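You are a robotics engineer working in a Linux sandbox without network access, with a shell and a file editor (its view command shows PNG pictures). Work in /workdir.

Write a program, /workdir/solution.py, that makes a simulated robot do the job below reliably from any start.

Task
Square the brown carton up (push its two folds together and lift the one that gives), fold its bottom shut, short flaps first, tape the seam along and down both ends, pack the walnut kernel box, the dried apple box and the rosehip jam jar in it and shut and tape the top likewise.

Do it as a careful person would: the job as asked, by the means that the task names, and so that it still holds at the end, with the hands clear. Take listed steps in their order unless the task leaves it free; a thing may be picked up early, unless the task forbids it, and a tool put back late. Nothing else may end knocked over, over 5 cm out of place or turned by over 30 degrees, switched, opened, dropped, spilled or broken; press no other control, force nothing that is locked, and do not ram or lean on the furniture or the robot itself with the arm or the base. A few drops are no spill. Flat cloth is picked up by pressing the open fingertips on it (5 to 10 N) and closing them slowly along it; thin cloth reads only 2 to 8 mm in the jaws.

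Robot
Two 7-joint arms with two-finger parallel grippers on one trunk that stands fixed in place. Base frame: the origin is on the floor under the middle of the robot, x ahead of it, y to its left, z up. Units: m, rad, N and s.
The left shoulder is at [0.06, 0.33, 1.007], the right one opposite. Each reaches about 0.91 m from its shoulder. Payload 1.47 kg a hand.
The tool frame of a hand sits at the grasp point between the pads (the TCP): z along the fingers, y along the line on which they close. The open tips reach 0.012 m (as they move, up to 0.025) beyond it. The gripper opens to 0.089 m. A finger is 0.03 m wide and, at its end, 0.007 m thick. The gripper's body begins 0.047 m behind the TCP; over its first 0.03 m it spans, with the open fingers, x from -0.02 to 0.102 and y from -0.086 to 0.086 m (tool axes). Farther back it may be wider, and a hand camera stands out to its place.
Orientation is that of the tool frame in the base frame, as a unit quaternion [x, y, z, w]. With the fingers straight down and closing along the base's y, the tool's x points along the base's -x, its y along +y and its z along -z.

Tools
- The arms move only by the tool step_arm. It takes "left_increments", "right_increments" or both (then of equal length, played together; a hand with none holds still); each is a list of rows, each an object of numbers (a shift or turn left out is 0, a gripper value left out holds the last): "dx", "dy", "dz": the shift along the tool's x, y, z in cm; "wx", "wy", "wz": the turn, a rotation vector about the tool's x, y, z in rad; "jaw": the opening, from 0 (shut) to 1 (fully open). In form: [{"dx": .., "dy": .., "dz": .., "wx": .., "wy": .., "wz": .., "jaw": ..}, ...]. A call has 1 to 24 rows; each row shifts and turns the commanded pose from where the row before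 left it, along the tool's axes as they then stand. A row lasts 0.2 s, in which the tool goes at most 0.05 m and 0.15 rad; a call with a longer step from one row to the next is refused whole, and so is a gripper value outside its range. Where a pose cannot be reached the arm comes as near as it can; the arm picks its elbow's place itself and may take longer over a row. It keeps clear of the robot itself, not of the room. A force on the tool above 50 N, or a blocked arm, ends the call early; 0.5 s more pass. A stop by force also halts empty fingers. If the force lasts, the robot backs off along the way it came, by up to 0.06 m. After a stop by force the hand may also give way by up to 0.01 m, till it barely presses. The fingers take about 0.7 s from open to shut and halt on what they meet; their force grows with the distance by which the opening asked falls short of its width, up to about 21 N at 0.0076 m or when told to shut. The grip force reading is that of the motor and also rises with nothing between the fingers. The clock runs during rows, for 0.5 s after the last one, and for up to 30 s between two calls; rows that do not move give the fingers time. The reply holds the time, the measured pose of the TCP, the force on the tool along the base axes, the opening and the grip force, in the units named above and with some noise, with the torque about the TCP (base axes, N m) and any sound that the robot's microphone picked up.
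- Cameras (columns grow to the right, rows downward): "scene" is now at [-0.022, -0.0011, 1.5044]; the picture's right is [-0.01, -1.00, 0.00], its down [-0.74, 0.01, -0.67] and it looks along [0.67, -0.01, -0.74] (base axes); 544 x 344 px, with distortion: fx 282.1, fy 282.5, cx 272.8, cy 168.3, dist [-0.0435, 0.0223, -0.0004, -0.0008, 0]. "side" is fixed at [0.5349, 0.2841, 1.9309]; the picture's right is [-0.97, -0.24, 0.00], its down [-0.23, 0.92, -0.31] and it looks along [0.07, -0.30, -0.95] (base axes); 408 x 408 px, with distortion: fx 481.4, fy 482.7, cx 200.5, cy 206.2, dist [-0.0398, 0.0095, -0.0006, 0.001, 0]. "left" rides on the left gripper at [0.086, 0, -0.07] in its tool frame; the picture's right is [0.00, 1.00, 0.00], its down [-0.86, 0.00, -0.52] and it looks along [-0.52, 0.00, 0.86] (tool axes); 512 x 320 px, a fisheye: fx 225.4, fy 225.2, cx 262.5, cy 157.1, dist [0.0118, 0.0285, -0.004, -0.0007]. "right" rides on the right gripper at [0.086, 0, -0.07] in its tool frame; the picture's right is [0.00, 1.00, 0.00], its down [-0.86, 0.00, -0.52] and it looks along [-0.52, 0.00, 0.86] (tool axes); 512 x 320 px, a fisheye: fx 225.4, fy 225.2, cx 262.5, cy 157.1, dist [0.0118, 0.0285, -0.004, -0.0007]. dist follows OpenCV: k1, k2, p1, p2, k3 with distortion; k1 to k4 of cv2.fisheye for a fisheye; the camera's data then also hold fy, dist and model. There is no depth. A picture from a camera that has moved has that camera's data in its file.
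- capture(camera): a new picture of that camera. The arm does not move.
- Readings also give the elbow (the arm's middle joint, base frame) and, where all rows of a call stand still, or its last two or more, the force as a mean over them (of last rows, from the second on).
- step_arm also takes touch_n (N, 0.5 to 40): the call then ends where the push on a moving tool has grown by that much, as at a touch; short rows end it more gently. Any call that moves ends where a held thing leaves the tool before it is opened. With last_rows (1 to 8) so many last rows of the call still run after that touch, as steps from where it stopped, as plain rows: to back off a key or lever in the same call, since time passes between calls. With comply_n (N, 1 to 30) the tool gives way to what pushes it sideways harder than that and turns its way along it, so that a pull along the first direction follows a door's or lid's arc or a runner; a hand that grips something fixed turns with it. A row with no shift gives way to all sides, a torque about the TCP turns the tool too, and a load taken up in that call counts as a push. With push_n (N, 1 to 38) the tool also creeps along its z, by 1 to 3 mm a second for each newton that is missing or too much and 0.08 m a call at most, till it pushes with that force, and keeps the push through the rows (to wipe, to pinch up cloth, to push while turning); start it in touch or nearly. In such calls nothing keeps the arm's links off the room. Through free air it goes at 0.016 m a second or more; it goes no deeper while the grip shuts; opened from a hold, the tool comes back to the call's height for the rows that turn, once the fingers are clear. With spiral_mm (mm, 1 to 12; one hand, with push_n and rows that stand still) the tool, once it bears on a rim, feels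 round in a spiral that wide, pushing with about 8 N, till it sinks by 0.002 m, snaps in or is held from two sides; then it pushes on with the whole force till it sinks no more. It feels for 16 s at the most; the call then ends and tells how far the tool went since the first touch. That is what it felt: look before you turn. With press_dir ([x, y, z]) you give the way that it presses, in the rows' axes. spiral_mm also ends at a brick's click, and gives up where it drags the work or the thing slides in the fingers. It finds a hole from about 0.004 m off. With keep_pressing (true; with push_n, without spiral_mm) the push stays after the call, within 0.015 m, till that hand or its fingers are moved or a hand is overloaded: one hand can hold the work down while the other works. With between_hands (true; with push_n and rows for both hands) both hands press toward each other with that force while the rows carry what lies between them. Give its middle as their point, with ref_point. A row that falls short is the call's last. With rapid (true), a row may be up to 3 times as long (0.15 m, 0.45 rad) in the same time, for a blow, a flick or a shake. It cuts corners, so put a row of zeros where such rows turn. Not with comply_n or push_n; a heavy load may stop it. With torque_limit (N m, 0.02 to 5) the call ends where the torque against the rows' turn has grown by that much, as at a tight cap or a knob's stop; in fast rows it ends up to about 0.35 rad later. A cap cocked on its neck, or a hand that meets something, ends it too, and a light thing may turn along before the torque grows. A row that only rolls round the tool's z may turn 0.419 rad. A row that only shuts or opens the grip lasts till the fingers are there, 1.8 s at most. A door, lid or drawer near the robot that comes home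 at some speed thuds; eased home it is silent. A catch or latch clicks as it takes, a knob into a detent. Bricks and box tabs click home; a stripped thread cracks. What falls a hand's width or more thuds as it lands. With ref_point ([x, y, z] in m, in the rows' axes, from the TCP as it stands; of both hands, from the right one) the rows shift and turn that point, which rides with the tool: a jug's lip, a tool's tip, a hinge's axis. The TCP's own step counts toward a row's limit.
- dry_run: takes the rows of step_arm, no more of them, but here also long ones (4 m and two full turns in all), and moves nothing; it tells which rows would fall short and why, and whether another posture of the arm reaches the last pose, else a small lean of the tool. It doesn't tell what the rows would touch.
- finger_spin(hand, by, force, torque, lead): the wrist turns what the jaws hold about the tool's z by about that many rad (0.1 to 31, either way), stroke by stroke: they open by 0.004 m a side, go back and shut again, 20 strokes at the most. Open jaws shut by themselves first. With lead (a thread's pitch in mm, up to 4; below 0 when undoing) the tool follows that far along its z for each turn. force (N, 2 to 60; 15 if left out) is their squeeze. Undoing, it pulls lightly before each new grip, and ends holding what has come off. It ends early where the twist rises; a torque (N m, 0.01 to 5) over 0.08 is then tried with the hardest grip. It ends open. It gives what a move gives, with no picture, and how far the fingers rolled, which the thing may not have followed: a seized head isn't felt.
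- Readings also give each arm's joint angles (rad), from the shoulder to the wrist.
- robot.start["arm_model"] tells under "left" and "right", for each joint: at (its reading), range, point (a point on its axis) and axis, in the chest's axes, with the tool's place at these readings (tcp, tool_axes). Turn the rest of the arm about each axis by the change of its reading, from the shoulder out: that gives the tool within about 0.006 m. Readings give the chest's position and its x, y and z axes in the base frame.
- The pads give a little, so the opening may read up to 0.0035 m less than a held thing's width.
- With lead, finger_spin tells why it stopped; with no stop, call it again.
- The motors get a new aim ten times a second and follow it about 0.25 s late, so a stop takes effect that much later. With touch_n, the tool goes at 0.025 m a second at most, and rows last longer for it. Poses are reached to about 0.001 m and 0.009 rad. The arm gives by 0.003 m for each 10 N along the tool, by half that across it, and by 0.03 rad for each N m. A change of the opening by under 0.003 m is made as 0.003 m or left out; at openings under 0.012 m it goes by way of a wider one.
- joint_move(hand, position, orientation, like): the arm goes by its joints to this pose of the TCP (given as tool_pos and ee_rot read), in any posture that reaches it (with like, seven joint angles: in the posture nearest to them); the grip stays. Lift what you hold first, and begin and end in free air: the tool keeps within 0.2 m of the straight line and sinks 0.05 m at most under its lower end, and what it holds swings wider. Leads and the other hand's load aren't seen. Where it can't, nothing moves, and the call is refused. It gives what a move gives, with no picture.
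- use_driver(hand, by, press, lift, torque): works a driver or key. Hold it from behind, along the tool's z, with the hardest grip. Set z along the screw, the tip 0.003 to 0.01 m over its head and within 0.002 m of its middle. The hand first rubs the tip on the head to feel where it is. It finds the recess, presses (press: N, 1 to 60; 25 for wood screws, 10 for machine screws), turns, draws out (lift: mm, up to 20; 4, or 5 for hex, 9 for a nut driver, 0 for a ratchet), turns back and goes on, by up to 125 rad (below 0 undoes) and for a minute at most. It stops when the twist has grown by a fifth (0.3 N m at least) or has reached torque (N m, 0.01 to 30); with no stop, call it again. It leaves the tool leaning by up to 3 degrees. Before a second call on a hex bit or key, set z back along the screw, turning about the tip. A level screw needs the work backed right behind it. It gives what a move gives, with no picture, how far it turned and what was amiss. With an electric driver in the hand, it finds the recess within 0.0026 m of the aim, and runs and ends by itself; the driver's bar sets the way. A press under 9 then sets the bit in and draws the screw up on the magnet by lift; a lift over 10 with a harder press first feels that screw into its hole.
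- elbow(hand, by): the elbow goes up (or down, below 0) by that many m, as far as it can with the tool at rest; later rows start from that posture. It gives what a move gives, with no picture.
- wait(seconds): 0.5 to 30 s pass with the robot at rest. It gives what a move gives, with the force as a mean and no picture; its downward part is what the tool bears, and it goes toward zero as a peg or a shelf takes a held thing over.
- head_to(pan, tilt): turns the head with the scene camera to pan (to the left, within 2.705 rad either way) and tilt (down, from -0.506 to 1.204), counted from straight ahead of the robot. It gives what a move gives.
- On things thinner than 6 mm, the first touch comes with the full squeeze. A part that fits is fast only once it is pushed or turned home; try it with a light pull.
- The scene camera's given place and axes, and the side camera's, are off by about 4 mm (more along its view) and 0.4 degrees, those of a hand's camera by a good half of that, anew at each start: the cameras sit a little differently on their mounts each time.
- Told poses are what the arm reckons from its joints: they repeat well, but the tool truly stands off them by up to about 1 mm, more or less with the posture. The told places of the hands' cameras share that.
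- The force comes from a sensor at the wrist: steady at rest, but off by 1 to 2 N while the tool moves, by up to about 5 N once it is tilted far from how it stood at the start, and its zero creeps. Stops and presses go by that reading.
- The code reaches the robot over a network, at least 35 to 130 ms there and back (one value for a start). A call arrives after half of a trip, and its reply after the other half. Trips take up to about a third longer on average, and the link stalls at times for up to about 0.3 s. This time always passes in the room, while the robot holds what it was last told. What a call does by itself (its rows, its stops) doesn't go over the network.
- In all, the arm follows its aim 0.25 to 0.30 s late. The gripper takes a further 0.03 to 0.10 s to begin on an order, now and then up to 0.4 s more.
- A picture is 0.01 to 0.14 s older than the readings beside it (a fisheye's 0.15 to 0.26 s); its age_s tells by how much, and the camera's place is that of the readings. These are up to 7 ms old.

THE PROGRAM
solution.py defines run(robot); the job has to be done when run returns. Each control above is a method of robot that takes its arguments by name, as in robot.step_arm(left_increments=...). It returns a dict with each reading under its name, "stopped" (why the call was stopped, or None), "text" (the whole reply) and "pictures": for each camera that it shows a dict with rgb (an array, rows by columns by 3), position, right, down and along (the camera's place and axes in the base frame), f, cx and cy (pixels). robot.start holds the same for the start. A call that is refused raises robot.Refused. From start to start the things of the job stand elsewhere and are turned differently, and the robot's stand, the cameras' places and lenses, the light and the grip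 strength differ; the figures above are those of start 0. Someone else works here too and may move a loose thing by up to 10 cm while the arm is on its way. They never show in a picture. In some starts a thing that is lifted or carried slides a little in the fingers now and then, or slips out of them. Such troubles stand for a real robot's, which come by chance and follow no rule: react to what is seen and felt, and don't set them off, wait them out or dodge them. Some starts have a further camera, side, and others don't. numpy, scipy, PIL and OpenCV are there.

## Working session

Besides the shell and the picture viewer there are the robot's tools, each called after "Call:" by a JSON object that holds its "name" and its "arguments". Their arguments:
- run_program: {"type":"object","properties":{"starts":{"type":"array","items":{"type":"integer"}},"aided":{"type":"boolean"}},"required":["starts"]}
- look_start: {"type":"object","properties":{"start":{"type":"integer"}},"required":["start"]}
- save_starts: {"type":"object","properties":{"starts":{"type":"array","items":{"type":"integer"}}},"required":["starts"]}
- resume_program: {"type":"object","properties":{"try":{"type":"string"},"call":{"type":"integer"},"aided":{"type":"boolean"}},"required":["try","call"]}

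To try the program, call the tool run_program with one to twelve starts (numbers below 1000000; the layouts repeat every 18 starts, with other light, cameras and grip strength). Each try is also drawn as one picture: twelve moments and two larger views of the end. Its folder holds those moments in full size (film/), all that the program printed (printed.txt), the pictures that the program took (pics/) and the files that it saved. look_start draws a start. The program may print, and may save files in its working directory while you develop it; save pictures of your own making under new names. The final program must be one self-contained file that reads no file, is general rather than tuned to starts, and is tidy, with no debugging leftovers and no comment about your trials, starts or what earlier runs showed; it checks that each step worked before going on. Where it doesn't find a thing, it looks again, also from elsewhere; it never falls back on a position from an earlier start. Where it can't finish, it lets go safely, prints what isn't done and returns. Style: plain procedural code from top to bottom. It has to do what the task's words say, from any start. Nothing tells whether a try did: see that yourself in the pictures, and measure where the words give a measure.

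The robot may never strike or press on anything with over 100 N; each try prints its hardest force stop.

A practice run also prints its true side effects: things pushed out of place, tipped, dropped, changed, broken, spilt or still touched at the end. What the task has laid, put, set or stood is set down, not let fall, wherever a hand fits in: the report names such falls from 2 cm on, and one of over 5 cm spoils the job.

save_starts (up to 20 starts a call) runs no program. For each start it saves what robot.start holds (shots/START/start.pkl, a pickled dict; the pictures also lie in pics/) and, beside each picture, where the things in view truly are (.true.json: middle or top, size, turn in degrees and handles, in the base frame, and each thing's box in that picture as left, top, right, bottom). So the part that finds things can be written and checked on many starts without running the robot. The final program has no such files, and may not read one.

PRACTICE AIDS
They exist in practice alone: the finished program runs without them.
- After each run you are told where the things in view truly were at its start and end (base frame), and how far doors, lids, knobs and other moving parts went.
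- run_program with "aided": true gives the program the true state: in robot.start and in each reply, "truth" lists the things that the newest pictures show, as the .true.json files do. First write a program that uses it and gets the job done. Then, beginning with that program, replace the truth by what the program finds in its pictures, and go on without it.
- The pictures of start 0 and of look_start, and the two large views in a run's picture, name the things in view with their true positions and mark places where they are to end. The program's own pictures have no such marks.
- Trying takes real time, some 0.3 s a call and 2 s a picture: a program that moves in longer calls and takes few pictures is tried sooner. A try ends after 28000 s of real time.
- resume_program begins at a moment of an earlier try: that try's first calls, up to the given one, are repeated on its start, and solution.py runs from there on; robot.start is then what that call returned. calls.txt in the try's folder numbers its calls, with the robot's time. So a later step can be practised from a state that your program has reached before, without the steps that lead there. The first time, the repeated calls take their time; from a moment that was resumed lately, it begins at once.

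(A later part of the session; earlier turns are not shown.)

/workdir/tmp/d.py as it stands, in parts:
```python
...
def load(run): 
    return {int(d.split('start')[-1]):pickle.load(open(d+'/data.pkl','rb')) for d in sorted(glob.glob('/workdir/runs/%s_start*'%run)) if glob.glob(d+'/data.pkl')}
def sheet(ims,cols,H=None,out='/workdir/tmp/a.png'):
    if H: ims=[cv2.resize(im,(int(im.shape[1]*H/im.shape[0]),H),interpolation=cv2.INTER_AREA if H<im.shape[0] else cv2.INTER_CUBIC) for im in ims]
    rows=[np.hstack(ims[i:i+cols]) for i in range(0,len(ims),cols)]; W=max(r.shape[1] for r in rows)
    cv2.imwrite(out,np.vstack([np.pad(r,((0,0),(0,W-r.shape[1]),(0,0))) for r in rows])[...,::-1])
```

```bash
cd /workdir; cat src/c_job.py; cat src/dbg.py; cat src/t.py; cat b.sh tr.sh
```

```text
# ---------------------------------------------------------------- squaring the carton

def fold_arc(angle):
    """The way from the lower crease of the right wall to its upper one."""
    return WALL_SPAN * (Z * sin(angle) - Y * cos(angle))


def leaning(fold, angle):
    """The pose in which the right fingertips hold the right wall at an angle to the table."""
    lean, over = np.interp(angle, [30, 100], [0, 22]), np.interp(angle, [80, 110], [0, 1])
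    point = fold - LENGTH * Y - 0.008 * X + (0.007 * over - 0.004) * Z + fold_arc(angle) * (1 - 0.09 * over)
    return placed(point - 0.003 * (Y * sin(angle) + Z * cos(angle)),
                  tool(-Z * cos(lean) + Y * sin(lean) + 0.15 * X, X), vec(0, -0.006, 0.025))


def push_folds(fold, heading, goods):
    """Pushes the two folds together and lifts the right one.

    On the way the carton is turned square to the table and slid clear of the goods. Tells where its left fold ends up.
    """
    ex, ey = axes(heading)
    middle = fold - (LENGTH + WALL_SPAN) / 2 * ey
    end = middle + (LENGTH + WALL_SPAN) / 2 * Y
    room = min([place[1] - 0.045 - end[1] for place in goods if abs(place[0] - end[0]) < 0.17], default=1)
    slide = vec(0.65 - end[0], -np.clip(0.125 - room, 0, 0.07), 0)

    def carried(pose, part=1):
        swing = turn(Z, -heading * part)
        return middle + swing @ (pose[0] - middle) + slide * part, swing @ pose[1]

    left_spot, right_spot = vec(-0.008, 0.006, 0.025), vec(-0.008, -0.006, 0.025)
    left = placed(fold - 0.015 * ex + 0.005 * ey, tool(-Z - 0.16 * ey + 0.27 * ex, ex), left_spot)
    right = placed(fold - 0.015 * ex - (LENGTH + WALL_SPAN + 0.012) * ey,
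                   tool(-Z - 0.09 * ey + 0.18 * ex, ex), right_spot)
    leant = tool(-Z - 0.7 * Y + 0.2 * X, X)
    enter('left', [shifted(left, 0.2 * Z - 0.04 * ex), left, carried(left), (carried(left)[0], leant)])
    enter('right', [shifted(right, 0.2 * Z - 0.04 * ex), right, leaning(end + slide, 85), leaning(end + slide, 135)])
    move([shifted(left, 0.1 * Z), shifted(left, 0.02 * Z)], [shifted(right, 0.1 * Z), shifted(right, 0.02 * Z)],
         left_jaw=0, right_jaw=0, rest=1)
    if not feel('left', -0.026 * Z) or tip_of('left')[2] > TABLE + 0.008:
        raise GiveUp('the left fingertips did not get down beside the fold')
    if feel('right', -0.0135 * Z) or not feel('right', 0.04 * ey, 4):
        raise GiveUp('the right fingertips did not find the fold')
    left, right = aim['left'], aim['right']

    def squeezed(angle, squeeze):
        part = np.clip((angle - 14) / 38, 0, 1)
        lift = turn(Z, heading) @ (fold_arc(angle) - fold_arc(2))
        return carried(shifted(left, -squeeze / 2 * ey), part), carried(shifted(right, lift + squeeze / 2 * ey), part)

    stages = [squeezed(*stage) for stage in ((3, 0.012), (5, 0.024), (8, 0.032), (14, 0.03), (22, 0.018),
                                             (32, 0.01), (42, 0.007), (52, 0.005))]
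    move([stage[0] for stage in stages], [stage[1] for stage in stages], step=0.006, rest=3)
    if not 2 < (force_on('left') - force_on('right'))[1] / 2 < 14:
        raise GiveUp('the fold did not give')
    go('left', placed(aim['left'][0] + aim['left'][1] @ left_spot + 0.004 * Z, leant, left_spot))
    go('right', [squeezed(angle, 0.004)[1] for angle in (62, 72, 80, 85)], step=0.01, rest=1)
    go('right', [squeezed(angle, 0.004)[1] for angle in (70, 55)], step=0.015)
    go('right', [shifted(aim['right'], fold_arc(angle) - fold_arc(55) - 0.002 * Y) for angle in (40, 25)], step=0.015)
    position, rotation = pose_of('left')
    move(shifted(aim['left'], 0.02 * Y + 0.1 * Z), shifted(aim['right'], -0.015 * Y))
    rise('left')
    return vec(end[0] + slide[0], (position + rotation @ left_spot)[1], TABLE)


def overbend_walls(fold):
    """Pins the lowest flap and leans the walls far past square, so that they spring back to it."""
    pin = placed(fold - 0.125 * Y - (HEIGHT / 2 + FLAP - 0.015) * X + 0.009 * Z,
                 tool(pointing(-15, 28), Z), vec(-0.015, 0, 0.025))
    before = shifted(pin, -0.04 * X)
    way = [shifted(before, 0.2 * Z + 0.06 * Y), shifted(before, 0.05 * Z), before]
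    enter('left', way + [pin])
    go('left', way, jaw=0.012)
    go('left', pin, step=0.02)
    if not feel('left', -0.02 * Z, 3):
        raise GiveUp('the lowest flap was not found')
    pinning = shifted(aim['left'], -0.009 * Z - 0.004 * X)
    move(pinning, shifted(leaning(fold, 23), -0.014 * Y), step=0.01, rest=3)
    zero = force_on('right')
    if not feel('right', 0.035 * Y, 3):
        raise GiveUp('the upper fold was not found')
    found = aim['right'][0] - leaning(fold, 26)[0] + 0.003 * Y
    go('left', pinning, step=0.003)
    go('right', [shifted(leaning(fold, angle), found * max(0, 1.3 - angle / 80))
                 for angle in range(30, 131, 10)], step=0.015, rest=3)
    for angle in range(133, 146, 3):
        go('right', leaning(fold, angle), rest=3)
        if np.linalg.norm(force_on('right') - zero) > 10:
            break
    go('right', [leaning(fold, angle) for angle in range(130, 59, -10)], step=0.02)
    shift('right', -0.03 * Y + 0.06 * Z)
    go('left', [shifted(pin, 0.004 * Z), before], step=0.02)
    go('left', [shifted(before, -0.03 * X), shifted(before, -0.03 * X + 0.25 * Z + 0.06 * Y)])
    park('right')


def stand_carton(middle, heading, spot, spot_heading):
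    """Takes the lying tube by its uppermost flap and stands it, bottom up, at the work spot."""
    ex, ey = axes(heading)
    reach, along = HEIGHT / 2 + FLAP - 0.008, 0.04
    edge = middle + WIDTH / 2 * Z - reach * ex + along * ey
    end = spot + WIDTH / 2 * axes(spot_heading)[0] + along * axes(spot_heading)[1]
    paths = []
    for slant in (-15, -30, -42):
        pinch = edge, tool(pointing(heading + slant), -ey)
        path = [shifted(backed(pinch, 0.07), 0.17 * Z), backed(pinch, 0.07), pinch]
        for part in np.linspace(0, 1, 7):
            position = edge + (end - edge) * part ** 2
            position[2] = TABLE + 0.025 + (reach + HEIGHT / 2 + FLAP) * sin(90 * part) + WIDTH * cos(90 * part)
            path.append((position, turn(Z, (spot_heading - heading) * part ** 2) @ turn(ey, 90 * part) @ pinch[1]))
        paths.append(path)
    path = paths[enter('left', *paths)]
    go('left', path[1], jaw=0.04)
    go('left', path[2], step=0.02)
    if not 0.002 < grip('left', 0) < 0.007:
        raise GiveUp('the flap was missed')
    go('left', path[3:], step=0.02, swing=0.09)
    shift('left', -0.012 * Z, rest=2)
    feel('left', -0.025 * Z, 1.5)
    grip('left', 0.035)
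    go('left', backed(aim['left'], 0.07))
    rise('left')


# ---------------------------------------------------------------- folding the flaps

def flap_point(hinge, inward, angle, radius):
    """A point on a flap's outer face and that face's normal. The angle counts inward from upright."""
    normal = Z * sin(angle) - inward * cos(angle)
    return hinge + radius * (inward * sin(angle) + Z * cos(angle)) + 0.0015 * normal, normal


def pushing(top, heading, side, angle):
    """The pose in which a hand holds its short flap at an angle; side is 1 for the left, -1 for the right."""
    ex, ey = axes(heading)
    rotation = tool(pointing(heading - 90, np.interp(angle, [30, 100], [3, 19])), Z) if side > 0 \
        else tool(-Z + 0.14 * ey + 0.12 * ex, ex)
    return tip_on(*flap_point(top + side * LENGTH / 2 * ey - 0.004 * Z, -side * ey, angle, 0.056), rotation)


def twisting(top, heading, angle, along=0.095):
    """The pose in which the left hand has the end of the near long flap between its fingers."""
    ex, ey = axes(heading)
    outward = ex * sin(angle) + Z * cos(angle)
    return top - WIDTH / 2 * ex + 0.056 * outward + along * ey, tool(-ey, outward)


def drawing(top, heading, angle):
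    """The pose in which the right fingertips hold the far long flap at an angle."""
    ex, ey = axes(heading)
    lean = np.interp(angle, [0, 80], [16, 0])
    point, normal = flap_point(top + WIDTH / 2 * ex - 0.025 * ey, -ex, angle, np.interp(angle, [40, 90], [0.058, 0.052]))
    return tip_on(point, normal, tool(-Z * cos(lean) + ex * sin(lean) + 0.1 * ey, ex))


def closing(top, heading, angle):
    """The pose in which the nearer of the parted left fingertips holds the near long flap at an angle."""
    ex, ey = axes(heading)
    point, _ = flap_point(top - WIDTH / 2 * ex + 0.065 * ey, ex, angle, 0.057)
    return placed(point + 0.0145 * ex, tool(pointing(heading - 90, 15 * sin(angle)), Z), vec(-0.015, 0, 0.0245))


def steadying(top, heading):
    """The pose in which the left fingertips hold the shut carton beside the seam."""
    ex, ey = axes(heading)
    return placed(top + 0.054 * ex + 0.02 * ey + 0.002 * Z, tool(pointing(heading - 130, 18), Z), vec(-0.015, 0, 0.025))


def reach_flaps(top, heading):
    """Brings both hands over the carton, in postures for all that follows until the tape is on."""
    ey = axes(heading)[1]
    enter('left', [shifted(pushing(top, heading, 1, -22), 0.12 * Z + 0.03 * ey), pushing(top, heading, 1, 103),
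                   twisting(top, heading, 0, 0.15), twisting(top, heading, 62), closing(top, heading, 90),
                   steadying(top, heading)])
    enter('right', [shifted(pushing(top, heading, -1, -22), 0.1 * Z - 0.03 * axes(heading)[0]),
                    pushing(top, heading, -1, 105), drawing(top, heading, -25), drawing(top, heading, 90)])


def fold_short_flaps(top, heading):
    """Pushes both short flaps in at once, a little past level."""
    def both(*angles):
        return [[pushing(top, heading, side, angle) for angle in angles] for side in (1, -1)]

    move(*[[shifted(path[0], 0.05 * Z)] + path for path in both(-22)], left_jaw=0, right_jaw=0)
    move(*both(-15, 0, 15, 30, 45, 60, 75, 90, 103), step=0.015, rest=2)
    move(*both(85, 65, 45), step=0.02)
    move(shifted(aim['left'], 0.03 * Z + 0.08 * axes(heading)[1]), shifted(aim['right'], 0.04 * Z))


def fold_long_flaps(top, heading, near_angle):
    """Folds both long flaps over the short ones and ends with the left fingertips holding the seam."""
    holding = top + 0.028 * axes(heading)[0] + 0.01 * Z, tool(-Z, axes(heading)[0])
    move(twisting(top, heading, near_angle, 0.15), shifted(holding, 0.065 * Z), left_jaw=0.04, right_jaw=FULL_JAW, rest=2)
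    go('right', holding, step=0.015)
    go('left', twisting(top, heading, near_angle), step=0.02)
    if not 0.002 < grip('left', 0) < 0.007:
        raise GiveUp('the long flap was missed')
    go('left', [twisting(top, heading, angle) for angle in np.linspace(near_angle, 62, 9)], step=0.02, swing=0.08)
    shift('right', 0.085 * Z)
    go('right', [shifted(drawing(top, heading, -25), 0.04 * Z), drawing(top, heading, -25)], jaw=0, step=0.025)
    go('right', [drawing(top, heading, angle) for angle in range(-15, 91, 15)], step=0.015)
    shift('right', -0.002 * Z)
    go('left', [twisting(top, heading, angle) for angle in (50, 36)], step=0.01)
    grip('left', 0.022)
    go('left', closing(top, heading, 25), step=0.02)
    zero = steady_force('left')
    go('left', [closing(top, heading, angle) for angle in (30, 45, 60, 75, 90, 96)], step=0.015, rest=3)
    if not press('left', -Z, 13, zero):
        raise GiveUp('the long flaps are not held down')
    shift('right', 0.08 * Z)
    go('right', shifted(aim['right'], 0.08 * Z - 0.1 * Y - 0.05 * X))


# ---------------------------------------------------------------- taping

def over_gun(hold):
    return [shifted(hold, 0.26 * Z - 0.05 * X), shifted(hold, 0.12 * Z), hold]


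def take_gun(handle, heading):
    hold = handle, tool(-Z, pointing(heading)) @ turn(Y, GUN_TILT)
    enter('right', over_gun(hold))
    go('right', shifted(hold, 0.08 * Z), jaw=0.055)
    go('right', hold, step=0.02)
    if not 0.018 < grip('right', 0) < 0.026:
        raise GiveUp('the tape gun was missed')
    go('right', over_gun(hold)[1::-1], step=0.025)
    return hold


def rolling(top, heading, roller, along, height, facing, slope, force):
    """The pose that presses the roller on the carton's outline with a force.

    The outline faces 0 on the right wall, 90 on top and 180 on the left wall. The slope is that of the handle.
    """
    ex, ey = axes(heading)
    normal = Z * sin(facing) - ey * cos(facing)
    position, rotation = placed(top + along * ey + height * Z + ROLLER_RADIUS * normal,
                                tool(ex, -ey * cos(slope) - Z * sin(slope)), roller)
    lever = unit(rotation @ roller)
    lengthwise = lever * (lever @ normal)
    return position - force * (0.0007 * lengthwise + 0.0022 * (normal - lengthwise)), rotation @ turn(Y, GUN_TILT)


def tape_seam(top, heading, roller):
    """Rolls the tape up the right wall, along the seam and down the left wall, and cuts it."""
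    ex, ey = axes(heading)
    end, face, tail = LENGTH / 2 + 0.002, 0.002, -0.062
    top = top.copy()

    def poses(*places):
        return [rolling(top, heading, roller, *place) for place in places]

    def bear(place, step=0.006):
        normal = Z * sin(place[2]) - ey * cos(place[2])
        for _ in range(6):
            go('right', poses(place), step=step, rest=3)
            missing = place[4] - (force_on('right') - zero) @ normal
            note('bear', place, force_on('right') - zero, reading('right', 'width'))
            if abs(missing) < 0.15 * place[4]:
                return
            top[:] -= normal * np.clip(0.0012 * missing * (0.5 if place[2] == 90 else 1), -0.004, 0.004)
        raise GiveUp('the roller does not bear on the carton')

    entry, start = (-end - 0.08, 0.12, 0, 100, 0), (-end - 0.02, tail, 0, 122, 0)
    enter('right', poses(entry, start, (-end, face, 90, 100, 0), (0, face, 90, 90, 0), (end, face, 90, 55, 0),
                         (end, tail, 180, 35, 0), (end + 0.06, tail, 180, 70, 0)))
    go('right', poses((-end - 0.05, 0, 0, 122, 0), start), rest=3)
    zero = steady_force('right')
    for height in (tail, -0.04, -0.015):
        bear((-end, height, 0, 122, 4.5))
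    for facing in (0, 20, 45, 70, 90):
        go('right', poses((-end, face, facing, 122 - facing / 4, 4.5 + facing / 40)), step=0.005, rest=3)
        note('corner', facing, force_on('right') - zero, reading('right', 'width'))
    for along, slope in ((-0.08, 95), (-0.045, 90), (-0.005, 90)):
        bear((along, face, 90, slope, 9), 0.008)
    aside = steadying(top, heading)
    go('left', [shifted(closing(top, heading, 90), 0.012 * Z), shifted(aside, 0.015 * Z + 0.02 * ey),
                shifted(aside, 0.012 * Z)], step=0.02, jaw=0)
    hold_zero = steady_force('left')
    go('left', shifted(aside, -0.008 * Z), step=0.005, rest=3)
    if not press('left', -Z, 15, hold_zero):
        raise GiveUp('the carton is not held down')
    for along, slope in ((0.04, 80), (0.085, 60)):
        bear((along, face, 90, slope, 8), 0.008)
    for facing in (90, 110, 135, 160, 180):
        go('right', poses((end, face, facing, 55 - (facing - 90) * 0.22, 6.5 - (facing - 90) / 45)), step=0.005, rest=3)
        note('corner', facing, force_on('right') - zero, reading('right', 'width'))
    for height in (-0.012, -0.035, tail):
        bear((end, height, 180, 35, 4.5))
    go('right', poses((end + 0.008, tail, 180, 35, 0)), step=0.006)
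    for away, slope in ((0.008, 50), (0.012, 68), (0.03, 70), (0.06, 70), (0.09, 70)):
        go('right', poses((end + away, tail, 180, slope, 0)), step=0.01, rest=1)
        note('cut', away, slope, force_on('right') - zero)
        if 'snap' in link['reply']['text']:
            break
    else:
        raise GiveUp('the tape was not cut')
    go('left', [shifted(aside, 0.03 * Z), shifted(aside, 0.12 * Z + 0.15 * Y)])
    go('right', poses((end + 0.06, 0.03, 180, 75, 0), (end, 0.13, 180, 75, 0)))


def put_gun_back(hold):
    enter('right', over_gun(hold))
    go('right', [over_gun(hold)[1], shifted(hold, 0.012 * Z)], step=0.03, rest=2)
    feel('right', -0.02 * Z, 3.5)
    grip('right', 0.055)
    shift('right', 0.15 * Z)


# ================================================================ DEBUG
import pickle
np.set_printoptions(precision=4, suppress=True, linewidth=200)
TR = {}
def note(*a):
    def f(x):
        if isinstance(x, (np.ndarray, list, tuple)): return '[' + ' '.join(f(y) for y in x) + ']'
        if isinstance(x, (float, np.floating)): return ('%.4f' if abs(x) < 0.1 else '%.3f' if abs(x) < 1.3 else '%.1f') % x
        return str(x)
    print('#%d' % link.get('n', 0), *[f(x) for x in a])
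_call = call
def call(name, **k):
    import traceback
    r = _call(name, **k); link['n'] = link.get('n', 0) + 1
    who = '/'.join('%s:%d' % (f.name, f.lineno) for f in traceback.extract_stack()[:-1] if f.name not in ('call', 'move', 'go', 'shift', 'run', 'swing_to', 'feel', 'grip', 'rise', 'steady_force', 'press', 'enter', '<module>') and 'solution' in f.filename)[-60:]
    known = ('time_s', 'left_', 'right_', 'chest', 'head', 'picture', 'scene', 'side', 'left', 'right:', 'truth')
    odd = [l[:170] for l in r['text'].split('\n') if l and (not l.startswith(known) or 'hand' in l[:12]) and 'allow a turn' not in l and 'as was asked' not in l]
    if name == 'joint_move' and np.abs(np.array(r[k['hand'] + '_joint angles']) - k['like']).max() > 0.15: odd.append('POSTURE %s for %s' % (r[k['hand'] + '_joint angles'], np.round(k['like'], 2)))
    if name != 'capture':
        big = max(np.linalg.norm(r[h + '_wrist_force']) for h in HANDS)
        if odd or big > 22: note('!!', who, name, *odd, 'F', np.round(r['left_wrist_force']), np.round(r['right_wrist_force']))
        with open('trace.txt', 'a') as o:
            o.write('%d t%.0f %s | %s\n' % (link['n'], r['time_s'], who, ' | '.join('%s F%s w%.4f q%s' % (np.round(r[h + '_tool_pos'], 3).tolist(), r[h + '_wrist_force'], r[h + '_width'], np.round(r[h + '_joint angles'], 1).tolist()) for h in HANDS)))
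    for t in r.get('truth', []) if name == 'capture' else []: TR[t['name']] = t
    return r
def truth(*need, cams=('scene', 'side', 'left', 'right')):
    TR.clear()
    for cam in cams:
        try: call('capture', camera=cam)
        except link['robot'].Refused: continue
        if all(n in TR for n in need): break
    return TR
C = 'brown carton'
def state(tag=''):
    T = truth(C, C + ' back wall')
    th = [t['now'] for n, t in T.items() if n.endswith(('left wall', 'right wall'))] or [180 - T[C + ' back wall']['now']]
    note(tag, 'th', float(th[0]), T[C]['centre'], 'yaw', T[C]['yaw'], 'tilt', T[C]['tilt'], ' '.join('%s=%.0f' % (''.join(w[0] for w in n.split()[2:4]), t['now']) for n, t in sorted(T.items()) if 'flap' in n and abs(t['now']) > 1.5))
def t_heading(near=0): return near + wrap(TR[C]['yaw'] + 90 - near, 180)
def t_flat():
    b = truth(C + ' back wall')[C + ' back wall']; h = heading_of(-np.array(b['axis'])); p = np.array(b['centre']) + 0.24 * axes(h)[1]; p[2] = TABLE
    return p, h
def t_middle(near=0):
    state(); return (np.array(TR[C]['centre']) + TR[C + ' back wall']['centre']) / 2, t_heading(near)
def t_top():
    c, h = t_middle(45); return c + 0.048 * Z, h
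def t_gun():
    g = truth('blue tape gun')['blue tape gun']; u, v = axes(g['yaw']); p = np.array(g['centre']) - 0.054 * u - 0.019 * v; p[2] = 0.772
    return p, g['yaw']
def begin(robot):
    link.update(robot=robot, reply=robot.start)
    read_arms(robot.start if 'arm_model' in robot.start else pickle.load(open('/workdir/shots/0/start.pkl', 'rb')))
    aim.update({hand: pose_of(hand) for hand in HANDS})
def start_up():
    for hand in HANDS: park(hand)
    call('head_to', pan=-0.2, tilt=0.85)
SPOT = vec(0.605, -0.195, TABLE)
def t_goods():
    T = truth(*GOODS); return {k: (np.array(T[k]['centre']), T[k]['yaw']) for k in GOODS if k in T}
def guarded(f):
    def run(robot):
        begin(robot)
        try: f(robot)
        except GiveUp as e: note('GIVEUP', e)
        try: state('end')
        except KeyError: pass
    return run
def dry(hand, path):
    rows = []; cur = pose_of(hand)
    for target in path:
        values = np.r_[100 * cur[1].T @ (target[0] - cur[0]), turn_vector(cur[1].T @ target[1])]
        rows.append(dict(zip(('dx', 'dy', 'dz', 'wx', 'wy', 'wz'), np.round(values, 6).tolist()))); cur = target
    r = link['robot'].dry_run(**{hand + '_increments': rows}); print('DRY', r['text'][:500])
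DATA = []
def snap(tag, *cams):
    T, pics = {}, {}
    for cam in cams:
        r = call('capture', camera=cam); pics[cam] = r['pictures'][cam]; T.update({t['name']: t for t in r.get('truth', [])})
    DATA.append(dict(tag=tag, pics=pics, truth=T, poses={h: pose_of(h) for h in HANDS}, widths={h: reading(h, 'width') for h in HANDS})); pickle.dump(DATA, open('data.pkl', 'wb'))
    TR.update(T); return T
@guarded
def run(robot):
    start_up()
    snap('parked', 'scene')
    fold, h = t_flat(); goods = t_goods(); handle, gh = t_gun()
    v = viewpoint(fold - 0.17 * axes(h)[1], 0); enter('right', [v]); snap('flat', 'right')
    c = np.mean([g[0] for g in goods.values()], axis=0); v = viewpoint(c, heading_of(c - vec(0.06, 0.33, 0)), 0.33, 25); enter('left', [v]); snap('goods', 'left')
    v = viewpoint(handle + 0.05 * pointing(gh), gh, 0.28); enter('right', [v]); snap('gun', 'right')
    hold = handle - 0.025 * pointing(gh), tool(-Z, pointing(gh)) @ turn(Y, 12)
    go('right', shifted(hold, 0.07 * Z), jaw=0.04, rest=2); snap('gun near', 'right'); go('right', hold, step=0.02, rest=3)
    t0 = np.array(reading('right', 'wrist_torque')); f0 = force_on('right')
    w = grip('right', 0); g = reading('right', 'grip_force'); out = []
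    for k in range(3):
        shift('right', 0.012 * Z, step=0.004, rest=3)
        out.append((np.array(reading('right', 'wrist_torque')) - t0) @ pointing(gh + 90))
    note('GUN', handle[:2], gh, 'grip', g, 'torque', out, (force_on('right') - f0)[2])
    shift('right', -0.036 * Z, step=0.006, rest=2); grip('right', 0.04); shift('right', 0.1 * Z)
cd /workdir; cat src/a_core.py src/b_see.py src/c_job.py src/dbg.py src/t.py > solution.py 2>/dev/null; python3 -m py_compile solution.py
# usage: tr.sh RUN from to [q]
f=$(ls -d /workdir/runs/$1_*)/trace.txt
if [ -n "$4" ]; then awk -v a=$2 -v b=$3 '$1>=a&&$1<=b' $f; else awk -v a=$2 -v b=$3 '$1>=a&&$1<=b' $f | sed 's/ q\[[^]]*\]//g'; fi | sed 's/, / /g; s/\b0\./\./g'
```

```bash
cd /workdir; ls runs | tail -20; cat kin.py | head -80; cat tmp/v.py tmp/d.py
```

```text
041_start5
042_start8
043_start8
044_start8
045_start8
046_start8
047_start8
048_start8
049_start8
050_start0
050_start19
050_start21
050_start22
050_start25
050_start27
050_start29
050_start31
050_start32
050_start33
050_start34
import numpy as np, pickle, cv2
from scipy.spatial.transform import Rotation as Rot
from scipy.optimize import least_squares
np.set_printoptions(precision=4,suppress=True,linewidth=160)
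def project(pic,P):
    P=np.atleast_2d(P)-pic['position']
    x,y,z=P@pic['right'],P@pic['down'],P@pic['along']
    k=pic['dist']
    if pic['model']=='fisheye':
        r=np.hypot(x,y)+1e-12; t=np.arctan2(r,z); t2=t*t
        s=t*(1+t2*(k[0]+t2*(k[1]+t2*(k[2]+t2*k[3]))))/r
        u,v=x*s,y*s
    else:
        a,b=x/z,y/z; r2=a*a+b*b; s=1+r2*(k[0]+r2*(k[1]+r2*k[4]))
        u=a*s+2*k[2]*a*b+k[3]*(r2+2*a*a); v=b*s+k[2]*(r2+2*b*b)+2*k[3]*a*b
    return np.column_stack([pic['cx']+pic['f']*u,pic['cy']+pic['fy']*v])
def rays(pic,uv):
    uv=np.atleast_2d(np.array(uv,float)); u=(uv[:,0]-pic['cx'])/pic['f']; v=(uv[:,1]-pic['cy'])/pic['fy']; k=pic['dist']
    if pic['model']=='fisheye':
        rd=np.hypot(u,v)+1e-12; t=rd.copy()
        for _ in range(12):
            t2=t*t; t=rd/(1+t2*(k[0]+t2*(k[1]+t2*(k[2]+t2*k[3]))))
        d=np.column_stack([u/rd*np.sin(t),v/rd*np.sin(t),np.cos(t)])
    else:
        K=np.eye(3); n=cv2.undistortPoints(np.column_stack([u,v])[:,None],K,np.array(k))[:,0]
        d=np.column_stack([n,np.ones(len(n))]); d/=np.linalg.norm(d,axis=1)[:,None]
    return d@np.array([pic['right'],pic['down'],pic['along']])
def onz(pic,uv,z):
    d=rays(pic,uv); return pic['position']+d*((z-pic['position'][2])/d[:,2])[:,None]
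def tri(obs):
    A=np.zeros((3,3));b=np.zeros(3)
    for pic,uv in obs:
        d=rays(pic,uv)[0]; M=np.eye(3)-np.outer(d,d); A+=M; b+=M@pic['position']
    p=np.linalg.solve(A,b); return p,[float(np.round(np.linalg.norm(project(pic,p)[0]-uv),1)) for pic,uv in obs]
def loadpic(path):
    import json
    path=path.replace('.png','')
    d=json.load(open(path+'.json'))
    d={k:(np.array(v) if isinstance(v,list) else v) for k,v in d.items()}
    d['rgb']=cv2.imread(path+'.png')[...,::-1].copy(); return d
def ortho(pic,o,ex,ey,xr,yr,res=0.0005,grid=0.02):
    xs=np.arange(xr[0],xr[1],res); ys=np.arange(yr[1],yr[0],-res)
    X,Y=np.meshgrid(xs,ys); P=np.array(o)+X[...,None]*np.array(ex)+Y[...,None]*np.array(ey)
    uv=project(pic,P.reshape(-1,3)).reshape(*X.shape,2).astype(np.float32)
    im=cv2.remap(pic['rgb'],uv[...,0],uv[...,1],cv2.INTER_CUBIC)[...,::-1].copy()
    if grid:
        for gx in np.arange(np.ceil(xr[0]/grid)*grid,xr[1],grid):
            c=int(round((gx-xr[0])/res)); cv2.putText(im,'%.0f'%(gx*1000),(c-10,12),0,0.35,(0,255,255),1)
            for gy in np.arange(np.ceil(yr[0]/grid)*grid,yr[1],grid):
                r=int(round((yr[1]-gy)/res)); cv2.circle(im,(c,r),1,(0,255,0),-1)
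                cv2.putText(im,'%.0f'%(gy*1000),(0,r+3),0,0.35,(0,255,255),1)
    return im
import sys,glob,cv2,numpy as np
# usage: v.py run  spec...   spec = cam[:index[:x0,y0,x1,y1]] ; height H
run=sorted(glob.glob('runs/%s_*'%sys.argv[1]))[0]; H=int(sys.argv[2]); cols=int(sys.argv[3]); ims=[]
for s in sys.argv[4:]:
    s=s.split(':'); fs=sorted(glob.glob(run+'/pics/*_%s.png'%s[0])) if s[0]!='film' else sorted(glob.glob(run+'/film/*.png'))
    idx=[-1] if len(s)<2 or s[1]=='' else (range(len(fs)) if s[1]=='all' else [int(i) for i in s[1].split(',')])
    for i in idx:
        f=fs[i]; im=cv2.imread(f)
        if len(s)>2: x0,y0,x1,y1=map(int,s[2].split(',')); im=im[y0:y1,x0:x1]
        k=H/im.shape[0]; im=cv2.resize(im,(int(im.shape[1]*k),H),interpolation=cv2.INTER_CUBIC if k>1 else cv2.INTER_AREA)
        cv2.putText(im,f.split('/')[-1][:-4],(3,14),0,0.45,(0,255,255),1); ims.append(im)
rows=[np.hstack(ims[i:i+cols]) for i in range(0,len(ims),cols)]; W=max(r.shape[1] for r in rows)
cv2.imwrite('tmp/a.png',np.vstack([np.pad(r,((0,0),(0,W-r.shape[1]),(0,0))) for r in rows]))
import pickle,glob,cv2,numpy as np,sys
def load(run): 
    return {int(d.split('start')[-1]):pickle.load(open(d+'/data.pkl','rb')) for d in sorted(glob.glob('/workdir/runs/%s_start*'%run)) if glob.glob(d+'/data.pkl')}
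def sheet(ims,cols,H=None,out='/workdir/tmp/a.png'):
    if H: ims=[cv2.resize(im,(int(im.shape[1]*H/im.shape[0]),H),interpolation=cv2.INTER_AREA if H<im.shape[0] else cv2.INTER_CUBIC) for im in ims]
    rows=[np.hstack(ims[i:i+cols]) for i in range(0,len(ims),cols)]; W=max(r.shape[1] for r in rows)
    cv2.imwrite(out,np.vstack([np.pad(r,((0,0),(0,W-r.shape[1]),(0,0))) for r in rows])[...,::-1])
```

```bash
cd /workdir; cat > tmp/s1.py <<'E'
import sys; sys.path.insert(0,'tmp')
from d import *
D=load('050')
ims=[]
for s in (0,21,27):
    for sn in D[s]:
        if sn['tag'] in('gun','gun near'): ims.append(sn['pics']['right']['rgb'])
sheet(ims,2,300)
E
python3 tmp/s1.py; ls runs/048_start8/pics | tail; ls runs/049_start8/pics | tail -5
```

```text
096_scene.json
096_scene.png
117_scene.json
117_scene.png
124_right.json
124_right.png
155_scene.json
155_scene.png
198_right.png
200_right.json
200_right.png
205_scene.json
205_scene.png
```

View /workdir/tmp/a.png

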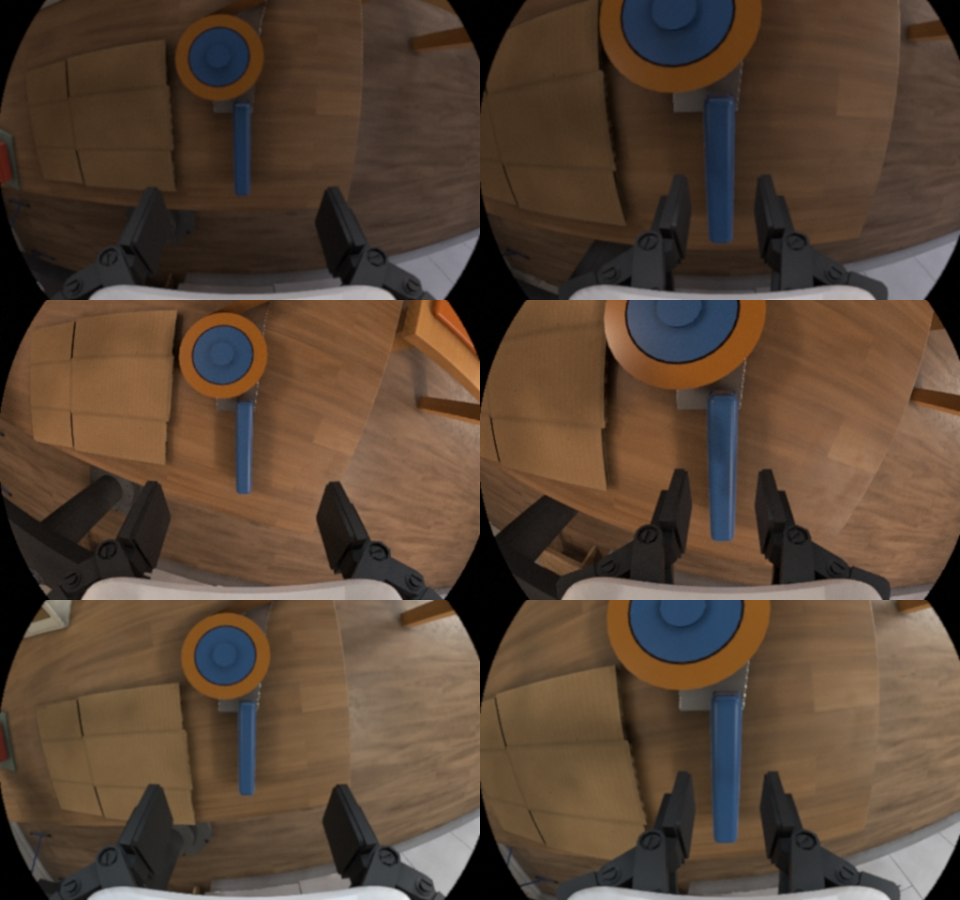

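```bash
cd /workdir; ls runs/049_start8/pics/*right.png runs/048_start8/pics/*right.png; python3 tmp/v.py 049 240 3 right:all; grep -n "" runs/049_start8/printed.txt | tail -12 | cut -c1-200
```

```text
runs/048_start8/pics/124_right.png
runs/049_start8/pics/126_right.png
runs/049_start8/pics/128_right.png
runs/049_start8/pics/138_right.png
runs/049_start8/pics/141_right.png
runs/049_start8/pics/150_right.png
runs/049_start8/pics/153_right.png
runs/049_start8/pics/162_right.png
runs/049_start8/pics/165_right.png
runs/049_start8/pics/174_right.png
runs/049_start8/pics/176_right.png
runs/049_start8/pics/186_right.png
runs/049_start8/pics/188_right.png
runs/049_start8/pics/198_right.png
runs/049_start8/pics/200_right.png
15:  File "solution.py", line 741, in run
16:    w = grip('right', 0); g = reading('right', 'grip_force')
17:  File "solution.py", line 279, in grip
18:    go(hand, aim[hand], jaw=opening, rest=5)
19:    ~~^^^^^^^^^^^^^^^^^^^^^^^^^^^^^^^^^^^^^^
20:  File "solution.py", line 270, in go
21:    return move(**{hand: path, hand + '_jaw': jaw}, **options)
22:  File "solution.py", line 260, in move
23:    raise GiveUp('the arms were stopped: ' + reply['stopped'])
24:<run_path>.GiveUp: the arms were stopped: stopped in row 2 (right hand): the held thing left the tool; the commanded pose is now the measured one
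```

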